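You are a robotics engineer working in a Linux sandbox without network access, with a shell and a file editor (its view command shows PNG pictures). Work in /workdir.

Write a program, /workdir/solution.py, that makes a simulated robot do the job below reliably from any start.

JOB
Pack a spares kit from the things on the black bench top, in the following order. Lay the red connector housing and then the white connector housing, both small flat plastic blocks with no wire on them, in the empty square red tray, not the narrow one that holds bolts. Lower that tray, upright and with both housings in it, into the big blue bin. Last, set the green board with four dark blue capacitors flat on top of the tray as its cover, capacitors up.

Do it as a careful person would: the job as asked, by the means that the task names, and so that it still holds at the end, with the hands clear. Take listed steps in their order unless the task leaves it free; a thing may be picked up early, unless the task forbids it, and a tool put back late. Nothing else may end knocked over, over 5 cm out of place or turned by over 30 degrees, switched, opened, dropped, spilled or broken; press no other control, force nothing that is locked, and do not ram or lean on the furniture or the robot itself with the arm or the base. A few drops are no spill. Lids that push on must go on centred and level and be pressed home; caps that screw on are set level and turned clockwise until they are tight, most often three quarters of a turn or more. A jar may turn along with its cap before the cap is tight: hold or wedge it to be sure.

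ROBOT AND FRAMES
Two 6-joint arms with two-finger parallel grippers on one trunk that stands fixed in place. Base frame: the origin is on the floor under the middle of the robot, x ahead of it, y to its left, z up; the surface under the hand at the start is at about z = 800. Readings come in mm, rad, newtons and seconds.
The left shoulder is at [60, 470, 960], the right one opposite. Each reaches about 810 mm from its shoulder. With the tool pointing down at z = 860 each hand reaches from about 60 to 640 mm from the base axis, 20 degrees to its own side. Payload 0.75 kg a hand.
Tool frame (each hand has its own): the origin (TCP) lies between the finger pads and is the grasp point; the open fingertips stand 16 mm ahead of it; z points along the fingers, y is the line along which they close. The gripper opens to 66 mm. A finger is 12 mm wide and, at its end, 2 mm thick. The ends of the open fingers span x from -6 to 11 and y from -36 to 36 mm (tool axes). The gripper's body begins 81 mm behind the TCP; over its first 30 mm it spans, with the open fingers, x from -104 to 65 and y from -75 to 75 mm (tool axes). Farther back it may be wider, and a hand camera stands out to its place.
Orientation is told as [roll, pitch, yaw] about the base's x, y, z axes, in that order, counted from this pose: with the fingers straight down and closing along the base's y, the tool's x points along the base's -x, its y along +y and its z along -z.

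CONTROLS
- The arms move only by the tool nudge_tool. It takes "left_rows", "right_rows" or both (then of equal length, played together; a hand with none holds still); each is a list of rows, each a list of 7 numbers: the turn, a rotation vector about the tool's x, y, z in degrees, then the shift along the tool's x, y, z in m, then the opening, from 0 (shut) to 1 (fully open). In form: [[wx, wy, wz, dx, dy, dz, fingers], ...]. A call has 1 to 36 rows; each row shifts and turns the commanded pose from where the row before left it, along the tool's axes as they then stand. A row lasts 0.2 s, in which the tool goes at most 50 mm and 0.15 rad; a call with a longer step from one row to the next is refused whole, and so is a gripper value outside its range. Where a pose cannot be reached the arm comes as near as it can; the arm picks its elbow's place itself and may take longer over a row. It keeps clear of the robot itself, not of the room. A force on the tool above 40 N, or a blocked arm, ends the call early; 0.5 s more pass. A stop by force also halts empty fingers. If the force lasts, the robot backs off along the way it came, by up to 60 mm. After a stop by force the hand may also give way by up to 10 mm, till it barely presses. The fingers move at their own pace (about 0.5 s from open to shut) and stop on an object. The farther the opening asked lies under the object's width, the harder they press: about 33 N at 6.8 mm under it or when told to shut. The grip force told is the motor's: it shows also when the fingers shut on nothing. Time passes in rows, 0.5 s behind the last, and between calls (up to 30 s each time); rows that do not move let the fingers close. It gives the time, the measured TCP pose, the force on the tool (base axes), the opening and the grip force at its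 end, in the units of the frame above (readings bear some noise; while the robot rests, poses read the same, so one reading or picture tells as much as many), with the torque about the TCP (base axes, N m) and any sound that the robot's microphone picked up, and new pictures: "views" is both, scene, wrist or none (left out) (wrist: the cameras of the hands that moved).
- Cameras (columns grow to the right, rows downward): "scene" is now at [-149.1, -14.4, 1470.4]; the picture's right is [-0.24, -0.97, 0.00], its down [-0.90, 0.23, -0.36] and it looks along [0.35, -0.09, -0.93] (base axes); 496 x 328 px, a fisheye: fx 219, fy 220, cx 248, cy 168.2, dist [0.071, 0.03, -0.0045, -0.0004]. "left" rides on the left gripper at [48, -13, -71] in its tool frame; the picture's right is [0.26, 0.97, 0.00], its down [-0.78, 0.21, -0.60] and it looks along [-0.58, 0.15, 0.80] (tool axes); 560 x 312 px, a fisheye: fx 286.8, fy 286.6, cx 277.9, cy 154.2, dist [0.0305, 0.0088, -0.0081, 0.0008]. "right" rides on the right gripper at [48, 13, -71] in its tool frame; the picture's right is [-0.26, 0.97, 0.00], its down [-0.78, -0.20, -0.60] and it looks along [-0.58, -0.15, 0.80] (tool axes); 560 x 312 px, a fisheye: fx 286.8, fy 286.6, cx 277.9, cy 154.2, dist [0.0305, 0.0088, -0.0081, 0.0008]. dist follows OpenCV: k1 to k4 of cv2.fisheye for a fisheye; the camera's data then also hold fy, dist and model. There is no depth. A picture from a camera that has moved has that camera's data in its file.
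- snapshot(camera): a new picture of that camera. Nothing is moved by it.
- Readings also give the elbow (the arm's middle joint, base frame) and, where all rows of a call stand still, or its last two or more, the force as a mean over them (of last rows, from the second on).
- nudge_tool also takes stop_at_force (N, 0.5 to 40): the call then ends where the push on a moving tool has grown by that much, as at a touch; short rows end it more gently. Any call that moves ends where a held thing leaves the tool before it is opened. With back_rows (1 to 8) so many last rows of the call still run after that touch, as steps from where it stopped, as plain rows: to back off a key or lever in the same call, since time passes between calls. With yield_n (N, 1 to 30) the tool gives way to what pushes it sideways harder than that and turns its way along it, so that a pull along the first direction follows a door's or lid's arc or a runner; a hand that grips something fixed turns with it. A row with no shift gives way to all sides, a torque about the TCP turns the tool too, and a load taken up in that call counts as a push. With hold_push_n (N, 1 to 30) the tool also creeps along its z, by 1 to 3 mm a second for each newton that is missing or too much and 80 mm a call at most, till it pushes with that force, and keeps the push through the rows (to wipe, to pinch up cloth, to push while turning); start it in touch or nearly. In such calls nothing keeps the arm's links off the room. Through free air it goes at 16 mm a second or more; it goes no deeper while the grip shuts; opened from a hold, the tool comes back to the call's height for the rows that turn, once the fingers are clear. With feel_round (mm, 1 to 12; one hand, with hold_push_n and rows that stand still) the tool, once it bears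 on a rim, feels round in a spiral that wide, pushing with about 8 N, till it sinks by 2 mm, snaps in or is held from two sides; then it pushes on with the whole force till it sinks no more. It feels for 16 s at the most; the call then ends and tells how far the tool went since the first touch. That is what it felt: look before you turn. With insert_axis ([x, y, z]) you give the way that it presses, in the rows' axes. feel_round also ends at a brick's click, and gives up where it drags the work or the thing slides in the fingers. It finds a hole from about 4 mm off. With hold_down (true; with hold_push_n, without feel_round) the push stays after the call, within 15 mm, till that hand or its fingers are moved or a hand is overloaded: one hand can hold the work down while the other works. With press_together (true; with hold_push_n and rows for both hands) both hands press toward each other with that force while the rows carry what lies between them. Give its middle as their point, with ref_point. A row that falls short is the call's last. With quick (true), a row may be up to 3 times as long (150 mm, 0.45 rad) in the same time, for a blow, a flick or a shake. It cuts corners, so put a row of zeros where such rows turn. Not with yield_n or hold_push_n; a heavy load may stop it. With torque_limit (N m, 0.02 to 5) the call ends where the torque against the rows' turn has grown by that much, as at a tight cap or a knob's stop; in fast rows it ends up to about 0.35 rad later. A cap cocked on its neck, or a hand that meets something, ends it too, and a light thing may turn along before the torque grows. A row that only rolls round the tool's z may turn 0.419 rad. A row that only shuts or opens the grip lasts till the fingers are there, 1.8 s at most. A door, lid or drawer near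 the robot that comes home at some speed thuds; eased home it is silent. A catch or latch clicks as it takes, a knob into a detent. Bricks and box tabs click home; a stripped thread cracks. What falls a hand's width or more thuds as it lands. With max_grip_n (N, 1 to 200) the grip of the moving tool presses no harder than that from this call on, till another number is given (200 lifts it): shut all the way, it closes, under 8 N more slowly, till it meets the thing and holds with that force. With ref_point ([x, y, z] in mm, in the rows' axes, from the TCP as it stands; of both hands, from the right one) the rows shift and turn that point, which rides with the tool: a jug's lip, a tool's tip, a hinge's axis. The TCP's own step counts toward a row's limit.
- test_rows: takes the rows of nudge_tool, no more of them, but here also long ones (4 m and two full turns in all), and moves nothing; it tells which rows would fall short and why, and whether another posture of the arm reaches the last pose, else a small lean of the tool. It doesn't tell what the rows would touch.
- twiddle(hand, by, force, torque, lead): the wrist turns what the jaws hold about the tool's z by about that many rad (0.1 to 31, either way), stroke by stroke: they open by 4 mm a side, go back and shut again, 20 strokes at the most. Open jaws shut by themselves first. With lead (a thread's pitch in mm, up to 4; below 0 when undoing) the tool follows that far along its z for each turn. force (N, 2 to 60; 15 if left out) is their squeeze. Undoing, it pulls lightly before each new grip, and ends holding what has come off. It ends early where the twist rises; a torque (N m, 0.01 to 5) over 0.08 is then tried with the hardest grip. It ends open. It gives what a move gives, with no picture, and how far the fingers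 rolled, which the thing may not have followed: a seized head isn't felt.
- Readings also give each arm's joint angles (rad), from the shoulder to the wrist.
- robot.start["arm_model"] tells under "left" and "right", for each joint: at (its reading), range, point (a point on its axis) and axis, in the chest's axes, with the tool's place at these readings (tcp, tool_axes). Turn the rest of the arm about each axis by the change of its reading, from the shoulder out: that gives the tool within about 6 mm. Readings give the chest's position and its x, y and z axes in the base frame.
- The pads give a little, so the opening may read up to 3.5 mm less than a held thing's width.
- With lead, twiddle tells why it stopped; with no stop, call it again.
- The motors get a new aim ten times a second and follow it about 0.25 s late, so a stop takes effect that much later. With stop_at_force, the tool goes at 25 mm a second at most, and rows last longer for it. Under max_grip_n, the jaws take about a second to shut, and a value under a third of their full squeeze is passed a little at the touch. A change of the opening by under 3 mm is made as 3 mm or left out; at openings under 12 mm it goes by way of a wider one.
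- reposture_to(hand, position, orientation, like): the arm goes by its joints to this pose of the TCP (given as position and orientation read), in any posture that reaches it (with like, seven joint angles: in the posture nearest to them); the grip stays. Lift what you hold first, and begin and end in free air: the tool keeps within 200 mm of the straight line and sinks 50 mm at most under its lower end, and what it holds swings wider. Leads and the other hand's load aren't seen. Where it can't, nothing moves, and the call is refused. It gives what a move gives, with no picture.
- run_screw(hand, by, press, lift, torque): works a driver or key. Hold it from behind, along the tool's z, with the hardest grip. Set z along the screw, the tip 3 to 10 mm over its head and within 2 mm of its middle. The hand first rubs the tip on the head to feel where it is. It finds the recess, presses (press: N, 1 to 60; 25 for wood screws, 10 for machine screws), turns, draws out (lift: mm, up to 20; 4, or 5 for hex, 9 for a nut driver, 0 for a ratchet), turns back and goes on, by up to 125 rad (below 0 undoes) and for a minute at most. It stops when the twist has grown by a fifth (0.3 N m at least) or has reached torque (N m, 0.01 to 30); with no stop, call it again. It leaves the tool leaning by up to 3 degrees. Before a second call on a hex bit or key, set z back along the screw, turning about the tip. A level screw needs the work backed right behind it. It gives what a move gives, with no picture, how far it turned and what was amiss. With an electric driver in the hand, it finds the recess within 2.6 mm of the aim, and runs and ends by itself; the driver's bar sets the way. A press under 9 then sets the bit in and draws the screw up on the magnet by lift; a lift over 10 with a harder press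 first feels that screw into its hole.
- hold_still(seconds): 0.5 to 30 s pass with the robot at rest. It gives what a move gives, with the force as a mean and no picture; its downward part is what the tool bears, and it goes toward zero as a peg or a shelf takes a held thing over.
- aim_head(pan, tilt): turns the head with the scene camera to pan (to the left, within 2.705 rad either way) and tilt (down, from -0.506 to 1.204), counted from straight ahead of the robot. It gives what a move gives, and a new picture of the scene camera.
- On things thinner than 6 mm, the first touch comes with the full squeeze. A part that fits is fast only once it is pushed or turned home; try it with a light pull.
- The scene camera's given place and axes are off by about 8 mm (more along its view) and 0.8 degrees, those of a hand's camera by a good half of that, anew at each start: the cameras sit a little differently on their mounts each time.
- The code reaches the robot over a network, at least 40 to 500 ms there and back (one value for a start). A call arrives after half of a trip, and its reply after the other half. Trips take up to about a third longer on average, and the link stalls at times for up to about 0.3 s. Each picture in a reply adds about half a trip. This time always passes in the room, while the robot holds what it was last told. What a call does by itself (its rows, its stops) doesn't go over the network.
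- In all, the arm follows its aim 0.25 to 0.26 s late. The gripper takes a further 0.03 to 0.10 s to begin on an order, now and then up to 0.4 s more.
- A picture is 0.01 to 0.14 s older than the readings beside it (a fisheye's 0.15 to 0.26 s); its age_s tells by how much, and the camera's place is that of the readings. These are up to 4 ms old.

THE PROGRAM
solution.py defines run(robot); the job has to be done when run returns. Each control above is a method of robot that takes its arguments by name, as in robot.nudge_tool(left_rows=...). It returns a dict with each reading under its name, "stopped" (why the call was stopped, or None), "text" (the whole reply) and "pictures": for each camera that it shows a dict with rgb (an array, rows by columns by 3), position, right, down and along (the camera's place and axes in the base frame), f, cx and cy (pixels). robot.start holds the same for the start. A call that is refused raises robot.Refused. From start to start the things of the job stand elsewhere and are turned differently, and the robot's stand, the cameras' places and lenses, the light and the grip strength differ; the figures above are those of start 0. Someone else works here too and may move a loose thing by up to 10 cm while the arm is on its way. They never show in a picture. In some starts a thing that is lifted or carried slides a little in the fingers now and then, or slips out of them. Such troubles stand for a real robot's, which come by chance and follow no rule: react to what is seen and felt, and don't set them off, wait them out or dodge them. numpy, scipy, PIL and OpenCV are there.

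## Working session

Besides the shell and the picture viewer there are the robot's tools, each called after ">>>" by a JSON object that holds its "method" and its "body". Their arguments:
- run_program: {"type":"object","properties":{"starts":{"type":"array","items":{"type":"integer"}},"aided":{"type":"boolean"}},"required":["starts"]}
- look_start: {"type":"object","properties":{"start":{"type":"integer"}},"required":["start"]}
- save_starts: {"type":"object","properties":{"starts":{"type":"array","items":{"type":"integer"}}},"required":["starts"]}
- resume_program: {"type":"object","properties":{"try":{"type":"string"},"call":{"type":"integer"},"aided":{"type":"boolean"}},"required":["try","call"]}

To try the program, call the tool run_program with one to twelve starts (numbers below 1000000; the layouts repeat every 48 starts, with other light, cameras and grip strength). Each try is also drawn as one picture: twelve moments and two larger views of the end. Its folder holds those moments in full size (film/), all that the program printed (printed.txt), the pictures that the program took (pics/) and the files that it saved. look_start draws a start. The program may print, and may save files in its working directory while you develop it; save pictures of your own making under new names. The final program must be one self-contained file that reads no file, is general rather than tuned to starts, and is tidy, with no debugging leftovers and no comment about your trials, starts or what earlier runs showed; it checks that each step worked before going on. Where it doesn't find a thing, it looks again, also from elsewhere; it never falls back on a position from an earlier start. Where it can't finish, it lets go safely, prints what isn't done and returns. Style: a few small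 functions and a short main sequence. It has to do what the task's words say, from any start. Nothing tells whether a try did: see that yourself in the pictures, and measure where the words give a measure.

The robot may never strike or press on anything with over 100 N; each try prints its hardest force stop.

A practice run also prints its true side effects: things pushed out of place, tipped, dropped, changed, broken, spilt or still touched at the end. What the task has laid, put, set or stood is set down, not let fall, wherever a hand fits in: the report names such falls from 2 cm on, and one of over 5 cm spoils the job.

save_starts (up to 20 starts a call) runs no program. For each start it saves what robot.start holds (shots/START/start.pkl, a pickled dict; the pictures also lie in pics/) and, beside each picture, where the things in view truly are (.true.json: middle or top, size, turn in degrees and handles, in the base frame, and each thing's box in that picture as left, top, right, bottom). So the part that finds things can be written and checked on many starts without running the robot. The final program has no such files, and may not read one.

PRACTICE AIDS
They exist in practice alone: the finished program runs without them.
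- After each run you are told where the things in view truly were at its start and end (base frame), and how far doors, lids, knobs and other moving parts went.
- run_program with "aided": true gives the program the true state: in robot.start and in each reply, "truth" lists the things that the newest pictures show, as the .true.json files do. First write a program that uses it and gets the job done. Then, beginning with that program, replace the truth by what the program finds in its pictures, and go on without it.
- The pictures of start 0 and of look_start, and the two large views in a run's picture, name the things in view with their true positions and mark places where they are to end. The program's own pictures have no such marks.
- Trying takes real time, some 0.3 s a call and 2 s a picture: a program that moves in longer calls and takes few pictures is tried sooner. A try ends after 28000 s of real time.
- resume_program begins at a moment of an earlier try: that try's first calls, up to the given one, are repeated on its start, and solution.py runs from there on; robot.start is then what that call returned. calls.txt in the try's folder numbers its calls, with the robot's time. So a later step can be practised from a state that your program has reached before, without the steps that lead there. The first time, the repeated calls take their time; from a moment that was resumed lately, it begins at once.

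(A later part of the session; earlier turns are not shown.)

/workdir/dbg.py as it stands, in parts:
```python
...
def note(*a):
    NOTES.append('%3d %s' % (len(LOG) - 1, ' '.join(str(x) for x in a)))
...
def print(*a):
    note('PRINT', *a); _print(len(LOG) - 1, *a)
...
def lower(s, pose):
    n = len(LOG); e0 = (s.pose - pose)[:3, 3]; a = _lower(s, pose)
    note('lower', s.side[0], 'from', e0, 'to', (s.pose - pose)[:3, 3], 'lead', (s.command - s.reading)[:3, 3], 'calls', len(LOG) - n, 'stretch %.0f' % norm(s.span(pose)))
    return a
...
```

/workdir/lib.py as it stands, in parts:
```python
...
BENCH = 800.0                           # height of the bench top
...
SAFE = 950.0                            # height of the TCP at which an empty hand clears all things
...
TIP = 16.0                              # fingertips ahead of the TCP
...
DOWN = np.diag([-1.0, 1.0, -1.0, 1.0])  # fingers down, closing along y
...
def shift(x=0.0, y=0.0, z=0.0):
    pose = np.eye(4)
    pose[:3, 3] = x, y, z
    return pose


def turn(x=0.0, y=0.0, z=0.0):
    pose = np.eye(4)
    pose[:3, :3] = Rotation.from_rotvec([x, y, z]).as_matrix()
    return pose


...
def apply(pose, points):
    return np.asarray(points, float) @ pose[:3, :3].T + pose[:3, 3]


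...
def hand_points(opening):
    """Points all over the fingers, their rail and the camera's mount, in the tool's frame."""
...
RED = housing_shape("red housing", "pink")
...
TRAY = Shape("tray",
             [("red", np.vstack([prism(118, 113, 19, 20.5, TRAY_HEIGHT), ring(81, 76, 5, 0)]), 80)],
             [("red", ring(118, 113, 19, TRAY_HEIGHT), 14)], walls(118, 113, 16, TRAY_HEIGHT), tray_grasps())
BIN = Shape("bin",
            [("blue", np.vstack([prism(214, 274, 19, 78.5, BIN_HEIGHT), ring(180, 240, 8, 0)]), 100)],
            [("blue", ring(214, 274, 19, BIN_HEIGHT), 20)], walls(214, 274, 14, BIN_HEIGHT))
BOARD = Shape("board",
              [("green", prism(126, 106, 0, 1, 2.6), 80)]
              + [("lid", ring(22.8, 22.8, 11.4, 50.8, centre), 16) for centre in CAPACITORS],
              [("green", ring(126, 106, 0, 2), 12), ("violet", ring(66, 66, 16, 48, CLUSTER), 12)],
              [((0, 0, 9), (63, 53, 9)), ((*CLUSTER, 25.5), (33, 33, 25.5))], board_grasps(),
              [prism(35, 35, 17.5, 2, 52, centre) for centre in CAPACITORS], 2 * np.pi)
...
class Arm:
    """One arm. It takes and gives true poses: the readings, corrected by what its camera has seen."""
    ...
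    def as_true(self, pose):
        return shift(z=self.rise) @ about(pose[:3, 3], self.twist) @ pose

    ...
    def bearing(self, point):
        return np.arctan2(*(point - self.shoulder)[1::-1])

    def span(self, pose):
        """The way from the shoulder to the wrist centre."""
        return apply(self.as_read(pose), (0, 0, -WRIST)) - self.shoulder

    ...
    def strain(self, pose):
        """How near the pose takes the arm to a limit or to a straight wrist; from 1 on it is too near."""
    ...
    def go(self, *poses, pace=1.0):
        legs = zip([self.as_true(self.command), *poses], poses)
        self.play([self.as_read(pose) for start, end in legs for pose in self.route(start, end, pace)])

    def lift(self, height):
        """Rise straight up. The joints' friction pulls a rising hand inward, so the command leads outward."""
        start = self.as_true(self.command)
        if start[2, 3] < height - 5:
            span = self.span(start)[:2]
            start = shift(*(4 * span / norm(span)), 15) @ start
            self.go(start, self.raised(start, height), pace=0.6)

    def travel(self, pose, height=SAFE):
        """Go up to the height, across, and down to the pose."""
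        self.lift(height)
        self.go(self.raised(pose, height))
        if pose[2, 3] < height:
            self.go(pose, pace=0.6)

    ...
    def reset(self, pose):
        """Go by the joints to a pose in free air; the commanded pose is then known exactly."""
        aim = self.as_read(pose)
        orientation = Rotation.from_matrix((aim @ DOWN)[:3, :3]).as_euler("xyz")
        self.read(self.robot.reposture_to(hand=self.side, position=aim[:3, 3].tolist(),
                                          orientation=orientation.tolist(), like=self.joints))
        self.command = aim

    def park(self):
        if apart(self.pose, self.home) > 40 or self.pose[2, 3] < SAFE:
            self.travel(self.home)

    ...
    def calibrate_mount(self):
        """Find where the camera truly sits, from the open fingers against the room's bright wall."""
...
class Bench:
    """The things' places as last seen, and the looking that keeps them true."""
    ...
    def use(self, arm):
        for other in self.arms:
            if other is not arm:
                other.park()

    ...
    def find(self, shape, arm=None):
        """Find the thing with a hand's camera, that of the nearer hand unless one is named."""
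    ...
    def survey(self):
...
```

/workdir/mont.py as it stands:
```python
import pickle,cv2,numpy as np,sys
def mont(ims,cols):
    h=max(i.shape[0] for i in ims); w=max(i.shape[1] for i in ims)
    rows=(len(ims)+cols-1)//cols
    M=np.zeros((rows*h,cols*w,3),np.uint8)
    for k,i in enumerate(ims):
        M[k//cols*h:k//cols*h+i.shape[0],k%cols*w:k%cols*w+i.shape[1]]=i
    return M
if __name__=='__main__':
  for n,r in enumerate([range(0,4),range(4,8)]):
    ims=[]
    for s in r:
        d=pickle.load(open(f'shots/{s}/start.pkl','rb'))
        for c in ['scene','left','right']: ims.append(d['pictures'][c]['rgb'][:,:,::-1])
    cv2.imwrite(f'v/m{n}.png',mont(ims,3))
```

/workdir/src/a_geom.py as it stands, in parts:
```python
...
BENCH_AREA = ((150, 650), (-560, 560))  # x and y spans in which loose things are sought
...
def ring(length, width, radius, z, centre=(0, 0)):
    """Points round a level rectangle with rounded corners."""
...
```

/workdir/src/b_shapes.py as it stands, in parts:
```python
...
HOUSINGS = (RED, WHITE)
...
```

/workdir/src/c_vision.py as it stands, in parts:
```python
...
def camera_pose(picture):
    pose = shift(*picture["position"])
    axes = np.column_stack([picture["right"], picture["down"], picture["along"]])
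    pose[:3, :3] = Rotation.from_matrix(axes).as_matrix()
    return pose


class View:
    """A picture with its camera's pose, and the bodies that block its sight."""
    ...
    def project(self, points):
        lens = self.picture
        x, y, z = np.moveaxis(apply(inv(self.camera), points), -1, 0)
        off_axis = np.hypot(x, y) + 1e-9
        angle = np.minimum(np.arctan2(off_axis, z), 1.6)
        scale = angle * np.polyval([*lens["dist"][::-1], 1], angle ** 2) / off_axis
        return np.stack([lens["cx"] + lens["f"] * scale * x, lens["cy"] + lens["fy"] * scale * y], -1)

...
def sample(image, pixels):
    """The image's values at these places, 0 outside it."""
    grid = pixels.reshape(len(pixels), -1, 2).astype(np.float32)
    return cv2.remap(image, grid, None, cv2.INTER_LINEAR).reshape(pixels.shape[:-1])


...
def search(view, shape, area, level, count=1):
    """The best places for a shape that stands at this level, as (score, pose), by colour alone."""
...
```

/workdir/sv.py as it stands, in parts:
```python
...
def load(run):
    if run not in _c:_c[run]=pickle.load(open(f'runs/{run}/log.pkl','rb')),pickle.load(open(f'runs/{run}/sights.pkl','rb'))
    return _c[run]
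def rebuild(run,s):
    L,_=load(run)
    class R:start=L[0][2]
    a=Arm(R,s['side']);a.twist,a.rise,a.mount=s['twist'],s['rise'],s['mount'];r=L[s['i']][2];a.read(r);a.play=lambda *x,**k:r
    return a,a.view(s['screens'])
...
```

View /workdir/v/b.png

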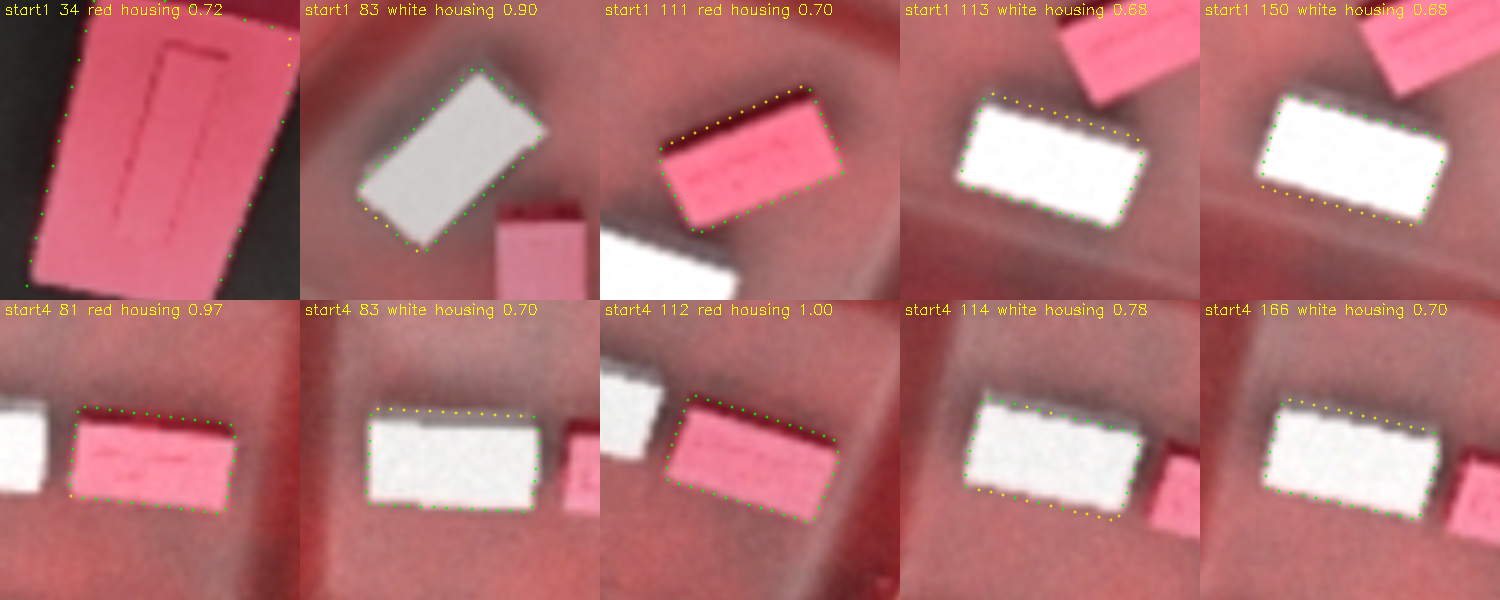

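View /workdir/v/a.png

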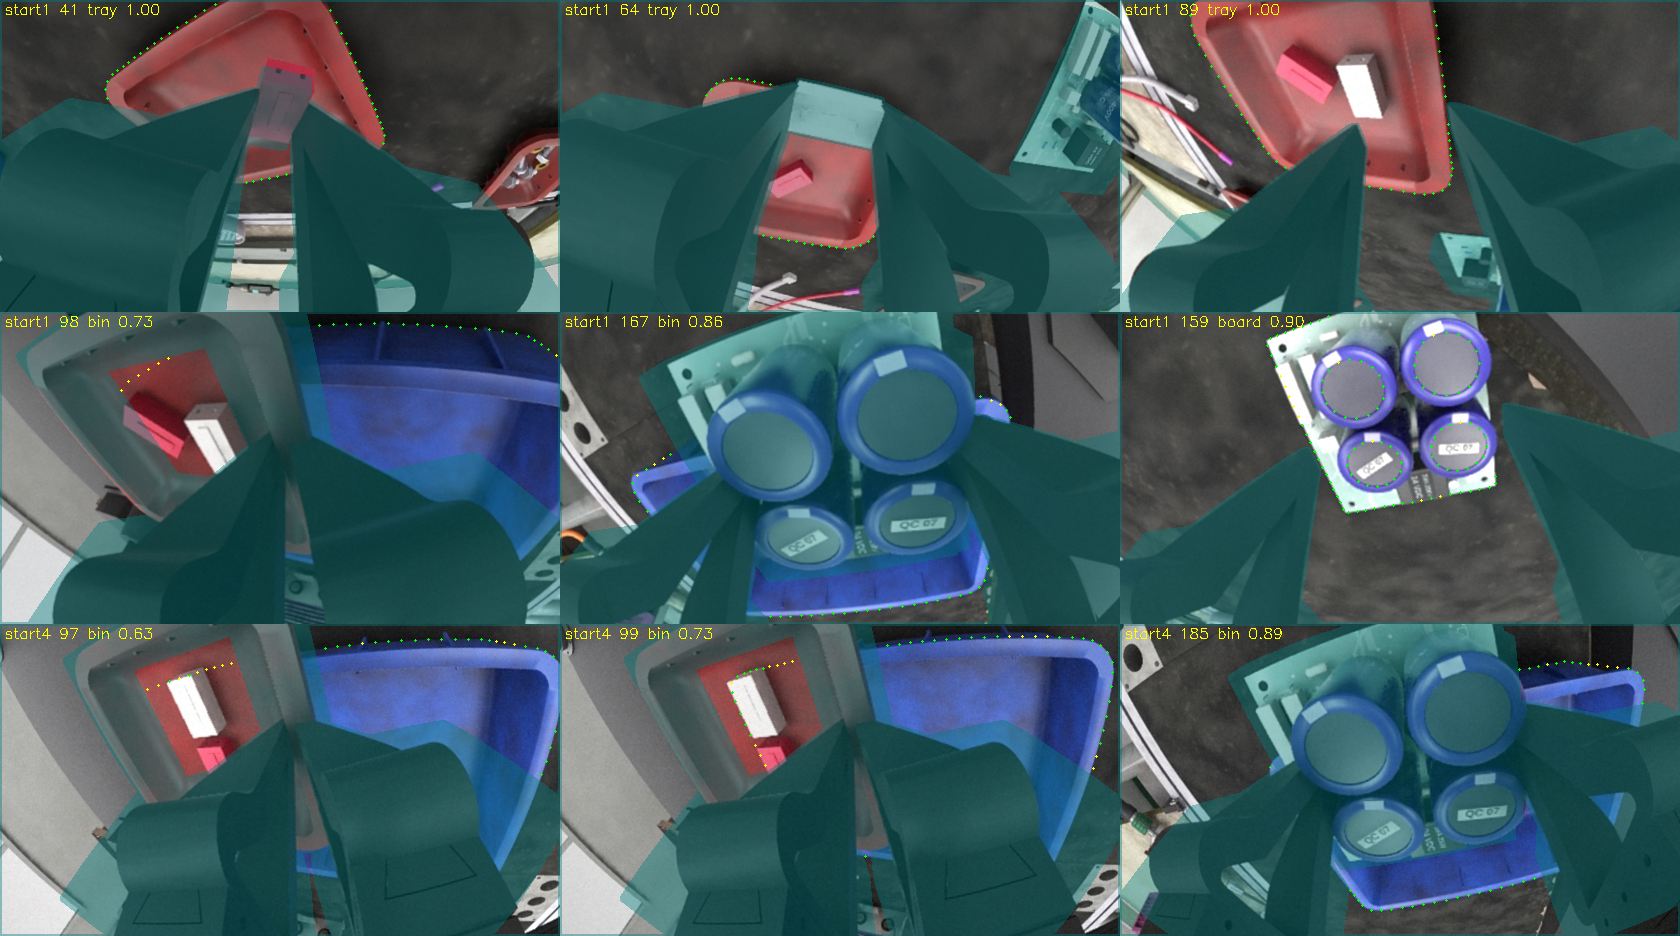

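```bash
cd /workdir && cat > ex4.py <<'E'
def run(robot):
    arms = [Arm(robot, "left"), Arm(robot, "right")]
    bench = Bench(robot, arms)
    for arm in arms:
        arm.calibrate_mount(); arm.park(); arm.reset(arm.home)
    bench.survey(); bench.find(RED)
    for arm, own in zip(arms, (BOARD, BIN)):
        bench.find(own, arm); r0 = arm.rise
        bench.find(TRAY, arm); r1 = arm.rise
        out = []
        spots = [shift(x, y, BENCH) for x in range(250, 460, 30) for y in range(-170, 171, 30)]
        for lo, hi, pitch in ((330, 440, 0), (440, 510, 0), (510, 565, 0), (440, 560, .42)):
            opts = []
            for s in spots:
                tool = s @ turn(z=arm.bearing(s[:3, 3])) @ turn(y=-pitch) @ shift(z=TIP) @ DOWN
                if lo < norm(arm.span(tool)) < hi and arm.strain(tool) < 1: opts.append((bench.room(apply(tool, hand_points(34)), []), tool))
            if not opts: continue
            room, tool = max(opts, key=lambda o: o[0])
            if room < 15: continue
            arm.opening = 34; arm.travel(shift(z=30) @ tool); arm.lower(shift(z=8) @ tool)
            zs = []
            for k in range(9):
                arm.go(shift(z=-3) @ arm.as_true(arm.command), pace=.2); zs.append((round(arm.reading[2, 3] - tool[2, 3], 1), round((arm.command - arm.reading)[2, 3], 1)))
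                if zs[-1][1] < -8: break
            note('TOUCH', arm.side, 'stretch %.0f' % norm(arm.span(tool)), pitch, 'own %.1f tray %.1f' % (r0, r1), 'true rise %.1f' % (-zs[-1][0] + 5 * pitch), [(float(a), float(b)) for a, b in zs[-4:]])
        arm.lift(SAFE)
    bench.use(None)
E
cat lib.py ex4.py dbg.py > solution.py
```

```text
(no output)
```

>>> {"method": "run_program", "body": {"starts": [2,3,5], "aided": true}}

```text
start 2: the program ran to its end; ended at 155 s after 120 calls; force stops 0; side effects: none; picture: runs/009_start2/film.png
truly, at the start (base frame, mm): connector housing middle [274.0, 75.0, 804.0], turned 91.0 degrees; red connector tray top [452.0, 71.0, 803.0], turned 14.0 degrees; connector housing middle [217.0, 61.0, 804.0], turned -62.0 degrees; red connector tray middle [452.0, 71.0, 811.0], turned 14.0 degrees; blue rework bin middle [410.0, -335.0, 840.0], turned 79.0 degrees; capacitor board middle [380.0, 341.0, 825.0], turned 100.0 degrees; brass nut middle [540.0, 280.0, 807.0], turned -80.0 degrees; hex bolt middle [545.0, 295.0, 808.0], turned -109.0 degrees; hex bolt middle [560.0, 275.0, 808.0], turned -74.0 degrees; red bolt tray middle [569.0, 288.0, 811.0], turned -91.0 degrees; brass nut middle [569.0, 303.0, 807.0], turned 172.0 degrees; hex bolt middle [580.0, 296.0, 808.0], turned 155.0 degrees; sleeved lead connector middle [612.0, 139.0, 803.0], turned 162.0 degrees; hex bolt middle [595.0, 285.0, 808.0], turned 149.0 degrees; red lead middle [689.0, 146.0, 817.0]
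truly, at the end (base frame, mm): connector housing middle [274.0, 75.0, 804.0], turned 91.0 degrees; red connector tray top [452.0, 71.0, 803.0], turned 14.0 degrees; connector housing middle [217.0, 61.0, 804.0], turned -62.0 degrees; red connector tray middle [452.0, 71.0, 811.0], turned 14.0 degrees; blue rework bin middle [410.0, -335.0, 840.0], turned 79.0 degrees; capacitor board middle [380.0, 341.0, 825.0], turned 100.0 degrees; first spare panel lamp wire connector middle [260.0, -638.0, 1009.0], turned -117.0 degrees; first spare panel lamp twisted wires middle [257.0, -672.0, 1002.0]; first spare panel arc force wire connector middle [277.0, -685.0, 1054.0], turned -136.0 degrees; first spare panel arc force twisted wires middle [265.0, -700.0, 1018.0]; first spare panel current twisted wires middle [231.0, -716.0, 1015.0]; front panel middle [230.0, -712.0, 905.0], turned -90.0 degrees; first spare panel meter twisted wires middle [290.0, -760.0, 1044.0]; brass nut middle [540.0, 280.0, 807.0], turned -80.0 degrees; hex bolt middle [545.0, 295.0, 808.0], turned -109.0 degrees; brass nut middle [569.0, 303.0, 807.0], turned 172.0 degrees
truly, parts that move: bare chassis fan rotor turns from 0 (shut) to 360 (open) degrees: -0 at the start, -0 to -0 on the way, -0 at the end; bare chassis breaker toggle turns from -25 (shut) to 25 (open) degrees: -25 at the start, -25 to -25 on the way, -25 at the end; driver bit slides from 0 (shut) to 3 (open) mm: 0 at the start, 0 to 0 on the way, 0 at the end

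start 3: the program ran to its end; ended at 185 s after 134 calls; force stops 0; side effects: none; picture: runs/009_start3/film.png
truly, at the start (base frame, mm): connector housing middle [425.0, 178.0, 804.0], turned -22.0 degrees; red connector tray top [461.0, 23.0, 803.0], turned -47.0 degrees; connector housing middle [346.0, 88.0, 804.0], turned -23.0 degrees; red connector tray middle [461.0, 23.0, 811.0], turned -47.0 degrees; blue rework bin middle [445.0, -321.0, 840.0], turned 118.0 degrees; capacitor board middle [314.0, 318.0, 825.0], turned 9.0 degrees; brass nut middle [540.0, 280.0, 807.0], turned -80.0 degrees; hex bolt middle [545.0, 295.0, 808.0], turned -109.0 degrees; hex bolt middle [560.0, 275.0, 808.0], turned -74.0 degrees; red bolt tray middle [569.0, 288.0, 811.0], turned -91.0 degrees; brass nut middle [569.0, 303.0, 807.0], turned 172.0 degrees; hex bolt middle [580.0, 296.0, 808.0], turned 155.0 degrees
truly, at the end (base frame, mm): connector housing middle [425.0, 178.0, 804.0], turned -22.0 degrees; red connector tray top [461.0, 23.0, 803.0], turned -47.0 degrees; connector housing middle [346.0, 88.0, 804.0], turned -23.0 degrees; red connector tray middle [461.0, 23.0, 811.0], turned -47.0 degrees; blue rework bin middle [445.0, -321.0, 840.0], turned 118.0 degrees; capacitor board middle [314.0, 318.0, 825.0], turned 9.0 degrees; first spare panel lamp wire connector middle [260.0, -638.0, 1009.0], turned -117.0 degrees; first spare panel lamp twisted wires middle [257.0, -672.0, 1002.0]; first spare panel arc force wire connector middle [277.0, -685.0, 1054.0], turned -136.0 degrees; first spare panel arc force twisted wires middle [265.0, -700.0, 1018.0]; first spare panel current twisted wires middle [231.0, -716.0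, 1015.0]; bare chassis fan rotor middle [434.0, -676.0, 923.0], turned to -0.0 degrees (shut 0.0, open 360.0); front panel middle [230.0, -712.0, 905.0], turned -90.0 degrees; first spare panel meter twisted wires middle [290.0, -760.0, 1044.0]; brass nut middle [540.0, 280.0, 807.0], turned -80.0 degrees; hex bolt middle [545.0, 295.0, 808.0], turned -109.0 degrees
truly, parts that move: bare chassis fan rotor turns from 0 (shut) to 360 (open) degrees: -0 at the start, -0 to -0 on the way, -0 at the end; bare chassis breaker toggle turns from -25 (shut) to 25 (open) degrees: -25 at the start, -25 to -25 on the way, -25 at the end; driver bit slides from 0 (shut) to 3 (open) mm: 0 at the start, 0 to 0 on the way, 0 at the end

start 5: the program ran to its end; ended at 200 s after 141 calls; force stops 0; side effects: none; picture: runs/009_start5/film.png
truly, at the start (base frame, mm): connector housing middle [318.0, -59.0, 804.0], turned 125.0 degrees; red connector tray top [443.0, 22.0, 803.0], turned -97.0 degrees; connector housing middle [323.0, 46.0, 804.0], turned -64.0 degrees; red connector tray middle [443.0, 22.0, 811.0], turned -97.0 degrees; blue rework bin middle [477.0, -246.0, 840.0], turned -173.0 degrees; capacitor board middle [460.0, 362.0, 825.0], turned 146.0 degrees
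truly, at the end (base frame, mm): connector housing middle [318.0, -59.0, 804.0], turned 125.0 degrees; red connector tray top [443.0, 22.0, 803.0], turned -97.0 degrees; connector housing middle [323.0, 46.0, 804.0], turned -64.0 degrees; red connector tray middle [443.0, 22.0, 811.0], turned -97.0 degrees; blue rework bin middle [477.0, -246.0, 840.0], turned -173.0 degrees; capacitor board middle [460.0, 362.0, 825.0], turned 146.0 degrees; first spare panel lamp twisted wires middle [307.0, -672.0, 1002.0]; first spare panel arc force wire connector middle [327.0, -685.0, 1054.0], turned -136.0 degrees; first spare panel arc force twisted wires middle [315.0, -700.0, 1018.0]; first spare panel current twisted wires middle [281.0, -716.0, 1015.0]; first spare panel current wire connector middle [277.0, -753.0, 1022.0], turned -109.0 degrees; front panel middle [280.0, -712.0, 905.0], turned -90.0 degrees; first spare panel meter twisted wires middle [340.0, -760.0, 1044.0]; bare chassis fan rotor middle [484.0, -676.0, 923.0], turned to -0.0 degrees (shut 0.0, open 360.0); brass nut middle [590.0, 280.0, 807.0], turned -80.0 degrees; hex bolt middle [595.0, 295.0, 808.0], turned -109.0 degrees
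truly, parts that move: bare chassis fan rotor turns from 0 (shut) to 360 (open) degrees: -0 at the start, -0 to -0 on the way, -0 at the end; right pallet stop turns from 0 (shut) to 175 (open) degrees: -0 at the start, -0 to -0 on the way, -0 at the end; driver bit slides from 0 (shut) to 3 (open) mm: 0 at the start, 0 to 0 on the way, 0 at the end; current knob turns from -135 (shut) to 135 (open) degrees: 0 at the start, 0 to 0 on the way, 0 at the end; bare chassis breaker toggle turns from -25 (shut) to 25 (open) degrees: -25 at the start, -25 to -25 on the way, -25 at the end; driver direction switch turns from 0 (shut) to 90 (open) degrees: 0 at the start, 0 to 0 on the way, 0 at the end
```

```bash
cd /workdir && grep -h -E "TOUCH|PRINT|Error|NONE" runs/009_*/notes.txt
```

```text
 44 TOUCH left stretch 364 0 own 0.5 tray -3.5 true rise -3.0 [(3.3, -0.9), (3.0, -3.6), (3.0, -6.6), (3.0, -9.6)]
 55 TOUCH left stretch 508 0 own 0.5 tray -3.5 true rise -4.5 [(4.7, -0.0), (4.7, -3.0), (4.5, -5.8), (4.5, -8.8)]
 66 TOUCH left stretch 535 0 own 0.5 tray -3.5 true rise -5.1 [(5.2, -0.0), (5.1, -2.9), (5.1, -5.9), (5.1, -8.9)]
 77 TOUCH left stretch 513 0.42 own 0.5 tray -3.5 true rise -7.2 [(9.3, 0.1), (9.2, -2.8), (9.4, -6.0), (9.3, -8.9)]
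 91 TOUCH right stretch 413 0 own 9.5 tray 9.5 true rise -0.2 [(0.2, -8.1)]
101 TOUCH right stretch 480 0 own 9.5 tray 9.5 true rise -0.1 [(0.2, -7.8), (0.1, -10.7)]
111 TOUCH right stretch 520 0 own 9.5 tray 9.5 true rise -0.1 [(0.1, -7.2), (0.1, -10.2)]
118 TOUCH right stretch 446 0.42 own 9.5 tray 9.5 true rise -2.7 [(4.8, -12.3)]
 43 TOUCH left stretch 382 0 own 0.8 tray -0.1 true rise 1.2 [(-1.1, -0.8), (-1.2, -3.7), (-1.2, -6.7), (-1.2, -9.7)]
 55 TOUCH left stretch 501 0 own 0.8 tray -0.1 true rise 2.1 [(-2.0, 0.8), (-2.1, -2.1), (-2.1, -5.1), (-2.1, -8.1)]
 68 TOUCH left stretch 557 0 own 0.8 tray -0.1 true rise 2.7 [(-2.7, -0.3), (-2.7, -3.3), (-2.7, -6.3), (-2.7, -9.3)]
 80 TOUCH left stretch 524 0.42 own 0.8 tray -0.1 true rise 1.3 [(1.0, 0.1), (1.0, -2.9), (0.9, -5.8), (0.8, -8.7)]
 97 TOUCH right stretch 405 0 own -0.1 tray -1.6 true rise -0.7 [(0.8, -1.2), (0.8, -4.2), (0.7, -7.1), (0.7, -10.1)]
109 TOUCH right stretch 458 0 own -0.1 tray -1.6 true rise -0.8 [(0.8, -1.2), (0.8, -4.2), (0.8, -7.2), (0.8, -10.2)]
121 TOUCH right stretch 513 0 own -0.1 tray -1.6 true rise -0.5 [(0.5, -0.8), (0.5, -3.8), (0.5, -6.8), (0.5, -9.8)]
132 TOUCH right stretch 452 0.42 own -0.1 tray -1.6 true rise -3.4 [(4.9, -1.7), (4.9, -4.7), (5.2, -8.0), (5.5, -11.3)]
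 47 TOUCH left stretch 362 0 own 1.0 tray -2.6 true rise 0.2 [(0.0, -1.4), (-0.1, -4.3), (-0.1, -7.3), (-0.2, -10.2)]
 59 TOUCH left stretch 480 0 own 1.0 tray -2.6 true rise -0.1 [(0.3, 0.3), (0.3, -2.7), (0.2, -5.6), (0.1, -8.5)]
 71 TOUCH left stretch 524 0 own 1.0 tray -2.6 true rise -0.1 [(0.2, 0.5), (0.1, -2.4), (0.1, -5.4), (0.1, -8.4)]
 83 TOUCH left stretch 548 0.42 own 1.0 tray -2.6 true rise -4.0 [(6.0, 0.2), (6.0, -2.8), (6.1, -5.9), (6.1, -8.9)]
101 TOUCH right stretch 355 0 own -1.1 tray -6.5 true rise -2.5 [(2.6, -1.1), (2.6, -4.1), (2.5, -7.0), (2.5, -10.0)]
114 TOUCH right stretch 486 0 own -1.1 tray -6.5 true rise -3.6 [(3.7, -2.1), (3.6, -5.0), (3.6, -8.0), (3.6, -11.0)]
127 TOUCH right stretch 513 0 own -1.1 tray -6.5 true rise -3.9 [(4.0, -1.6), (3.9, -4.5), (3.9, -7.5), (3.9, -10.5)]
139 TOUCH right stretch 536 0.42 own -1.1 tray -6.5 true rise -8.3 [(10.4, -1.0), (10.3, -3.9), (10.4, -7.0), (10.4, -10.0)]
```

```bash
cd /workdir && grep -h sight runs/009_start2/notes.txt; python3 sv.py 009_start2:11,13,15,18,20,22
```

```text
 11 sight l board r130 first 0.94/0.81 best 0.94/0.81 at [378.9 333.3 799.5] yaw 102.7 tilt 2.3 moved 15.0 err [-1.1 -7.7] 2.7 tw [0. 0. 0.] 0.0
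 13 sight l board r130 first 0.86/0.82 best 0.86/0.82 at [377.9 345.4 800. ] yaw 102.5 tilt 0.0 moved 6.2 err [-2.1  4.4] 2.5 tw [ 3.  -0.9 -0. ] 0.5
 15 sight l board r130 first 0.94/0.61 best 0.94/0.61 at [384.3 338.8 800. ] yaw 102.7 tilt 0.0 moved 3.0 err [ 4.3 -2.2] 2.7 tw [ 1.9 -0.4 -0. ] 0.1
 18 sight r bin r130 first 0.96/0.54 best 0.96/0.54 at [ 426.4 -333.8  791.3] yaw 79.1 tilt 2.5 moved 7.2 err [16.4  1.2] 0.1 tw [0. 0. 0.] 0.0
 20 sight r bin r130 first 1.00/0.55 best 1.00/0.55 at [ 409.5 -330.7  809.7] yaw 79.6 tilt 1.2 moved 11.4 err [-0.5  4.3] 0.6 tw [2.  1.6 0. ] 9.5
 22 sight r bin r130 first 1.00/0.57 best 1.00/0.57 at [ 410.6 -329.3  808.6] yaw 79.5 tilt 0.5 moved 9.8 err [0.6 5.7] 0.5 tw [2.  1.6 0. ] 9.5
 25 sight l tray r130 first 1.00/0.85 best 1.00/0.85 at [448.1  70.2 800. ] yaw 11.2 tilt 0.0 moved 11.7 err [-3.9 -0.8] -2.8 tw [ 2.1 -1.4 -4.6] -3.5
 27 sight l white r130 first 0.15/1.00 best 0.90/1.00 at [211.1  62.5 800.6] yaw 116.9 tilt 0.1 moved 15.4 err [-5.9  1.5] -1.1 tw [ 2.1 -1.4 -4.6] -3.5
 29 sight l red h r130 first 0.15/1.00 best 1.00/1.00 at [268.2  76.  802. ] yaw 88.8 tilt 0.1 moved 15.3 err [-5.8  1. ] -2.2 tw [ 2.1 -1.4 -4.6] -3.5
 31 sight l board r130 first 0.82/0.87 best 0.82/0.87 at [379.2 340.7 800. ] yaw 97.8 tilt 0.0 moved 5.5 err [-0.8 -0.3] -2.2 tw [ 3.4 -0.8 -4.7] 0.5
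 33 sight l tray r130 first 1.00/0.90 best 1.00/0.90 at [447.7  70.3 800. ] yaw 11.2 tilt 0.0 moved 0.4 err [-4.3 -0.7] -2.8 tw [ 2.3 -1.4 -4.6] -3.5
 81 sight r bin r130 first 1.00/0.53 best 1.00/0.53 at [ 410.3 -331.4  809.5] yaw 78.7 tilt 1.1 moved 0.7 err [0.3 3.6] -0.3 tw [ 2.   1.5 -0.9] 9.5
 83 sight r tray r130 first 1.00/0.93 best 1.00/0.93 at [451.3  77.7 813.8] yaw 12.8 tilt 2.4 moved 8.2 err [-0.7  6.7] -1.2 tw [ 2.   1.5 -0.9] 9.5
```

View /workdir/v/a.png

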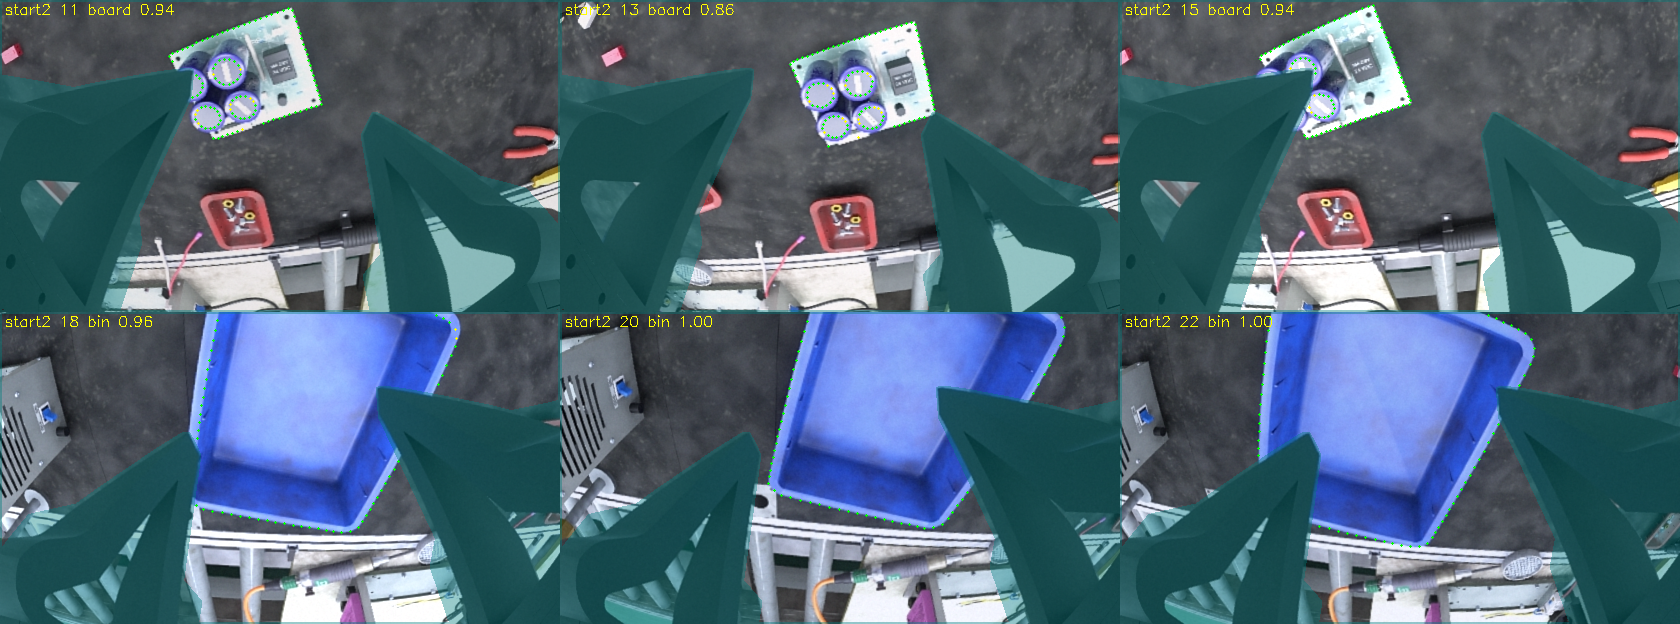

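```bash
cd /workdir && cat > an5.py <<'E'
from sv import *
import glob,os
np.set_printoptions(suppress=True,precision=0,linewidth=170)
for d in sorted(glob.glob('runs/00[89]*')):
    run=os.path.basename(d);L,S=load(run);seen=set()
    for s in S:
        if 'housing' in s['shape'] and s['place'] is not None:
            key=(s['shape'],s['level']>801,s['side'])
            if key in seen:continue
            seen.add(key);a,v=rebuild(run,s);P=s['place'];im=v.picture['rgb'].astype(np.float32)
            top=sample3=np.array([sample(im[...,c].copy(),v.project(apply(P,ring(18,6,0,9)))) for c in range(3)]).mean(1)
            rg=np.array([sample(im[...,c].copy(),v.project(apply(P,ring(48,34,12,0)))) for c in range(3)]).T
            o=np.argsort(rg[:,1])
            print(run,s['i'],s['side'][0],s['shape'][:3],s['level'],top,'ring',rg[o[2]],rg[o[10]],rg[o[-3]])
    p=[r for n,k,r in L if n=='aim_head'][0]['pictures']['scene'];v=View(p,camera_pose(p))
    for sh in HOUSINGS:
        P=search(v,sh,BENCH_AREA,BENCH,1)[0][1];u=v.project(apply(P,[(0,0,7)]));print('   head',sh.name,np.array([sample(c,u) for c in v.rgb]).ravel())
E
python3 an5.py; cat t_scene.py
```

```text
008_start1 27 l whi 800.0 [252. 248. 246.] ring [64. 64. 63.] [76. 75. 73.] [83. 81. 80.]
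008_start1 30 r red 800.0 [254. 136. 160.] ring [52. 50. 50.] [62. 58. 57.] [68. 63. 62.]
008_start1 34 l red 800.0 [139.  67.  77.] ring [33. 32. 31.] [45. 43. 42.] [58. 55. 52.]
008_start1 52 l red 803.0 [233. 134. 154.] ring [165.  91.  91.] [185.  98.  98.] [163. 109. 107.]
008_start1 83 l whi 803.0 [206. 202. 201.] ring [137.  79.  79.] [153.  95.  94.] [168. 104. 103.]
008_start1 111 r red 806.0 [253. 118. 145.] ring [167.  89.  87.] [182. 106. 105.] [126. 111. 114.]
008_start1 117 r whi 806.0 [254. 254. 255.] ring [201. 114. 121.] [174. 120. 119.] [194. 128. 127.]
   head red housing [231. 100. 121.]
   head white housing [246. 244. 243.]
008_start4 27 l whi 800.0 [252. 254. 251.] ring [70. 74. 70.] [80. 80. 78.] [84. 85. 83.]
008_start4 29 l red 800.0 [231. 169. 186.] ring [65. 62. 60.] [69. 68. 66.] [77. 74. 70.]
008_start4 53 r red 803.0 [252. 142. 165.] ring [164.  67.  67.] [195. 103. 102.] [172. 121. 119.]
008_start4 83 r whi 803.0 [240. 240. 239.] ring [129.  59.  59.] [181. 107. 107.] [167. 122. 122.]
   head red housing [226.  99. 120.]
   head white housing [244. 241. 239.]
009_start2 27 l whi 800.0 [254. 251. 251.] ring [40. 42. 42.] [84. 87. 88.] [ 98. 100. 103.]
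009_start2 29 l red 800.0 [236. 181. 208.] ring [69. 69. 74.] [74. 74. 79.] [81. 79. 85.]
   head red housing [210.  99. 125.]
   head white housing [230. 230. 230.]
009_start3 26 l whi 800.0 [255. 254. 254.] ring [67. 69. 73.] [69. 72. 75.] [76. 78. 78.]
009_start3 28 l red 800.0 [243. 134. 161.] ring [49. 50. 52.] [57. 58. 60.] [65. 63. 64.]
   head red housing [183.  74.  93.]
   head white housing [241. 242. 243.]
009_start5 27 l whi 800.0 [255. 255. 255.] ring [59. 56. 52.] [65. 62. 58.] [87. 81. 74.]
009_start5 30 r red 800.0 [253. 157. 176.] ring [61. 55. 51.] [67. 64. 58.] [77. 73. 66.]
   head red housing [228.  85. 105.]
   head white housing [244. 246. 240.]
import pickle,json,time
exec(''.join(open('src/'+f).read() for f in('a_geom.py','b_shapes.py','c_vision.py')))
np.set_printoptions(suppress=True,precision=1,linewidth=170)
TN={'tray':'red connector tray','bin':'blue rework bin','board':'capacitor board','red housing':'connector housing','white housing':'connector housing'}
for s in range(32):
    d=pickle.load(open(f'shots/{s}/start.pkl','rb'));p=d['pictures']['scene'];v=View(p,camera_pose(p))
    T=[t for c in('scene','left','right') for t in json.load(open(f'shots/{s}/pics/000_{c}.true.json'))['things'] if 'centre' in t]
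    o='%2d'%s;t0=time.time()
    for sh in THINGS:
        f=search(v,sh,BENCH_AREA,BENCH,2);P=f[0][1]
        t=min([t for t in T if t['name']==TN[sh.name]],key=lambda t:norm(P[:2,3]-t['centre'][:2]))
        o+=' | %s %.2f %.2f %3.0f %4.0f'%(sh.name[:3],f[0][0],f[1][0],norm(P[:2,3]-t['centre'][:2]),np.degrees(wrap(yaw_of(P)-np.radians(t['yaw']),sh.period)))
    print(o,'%.1f'%(time.time()-t0))
```

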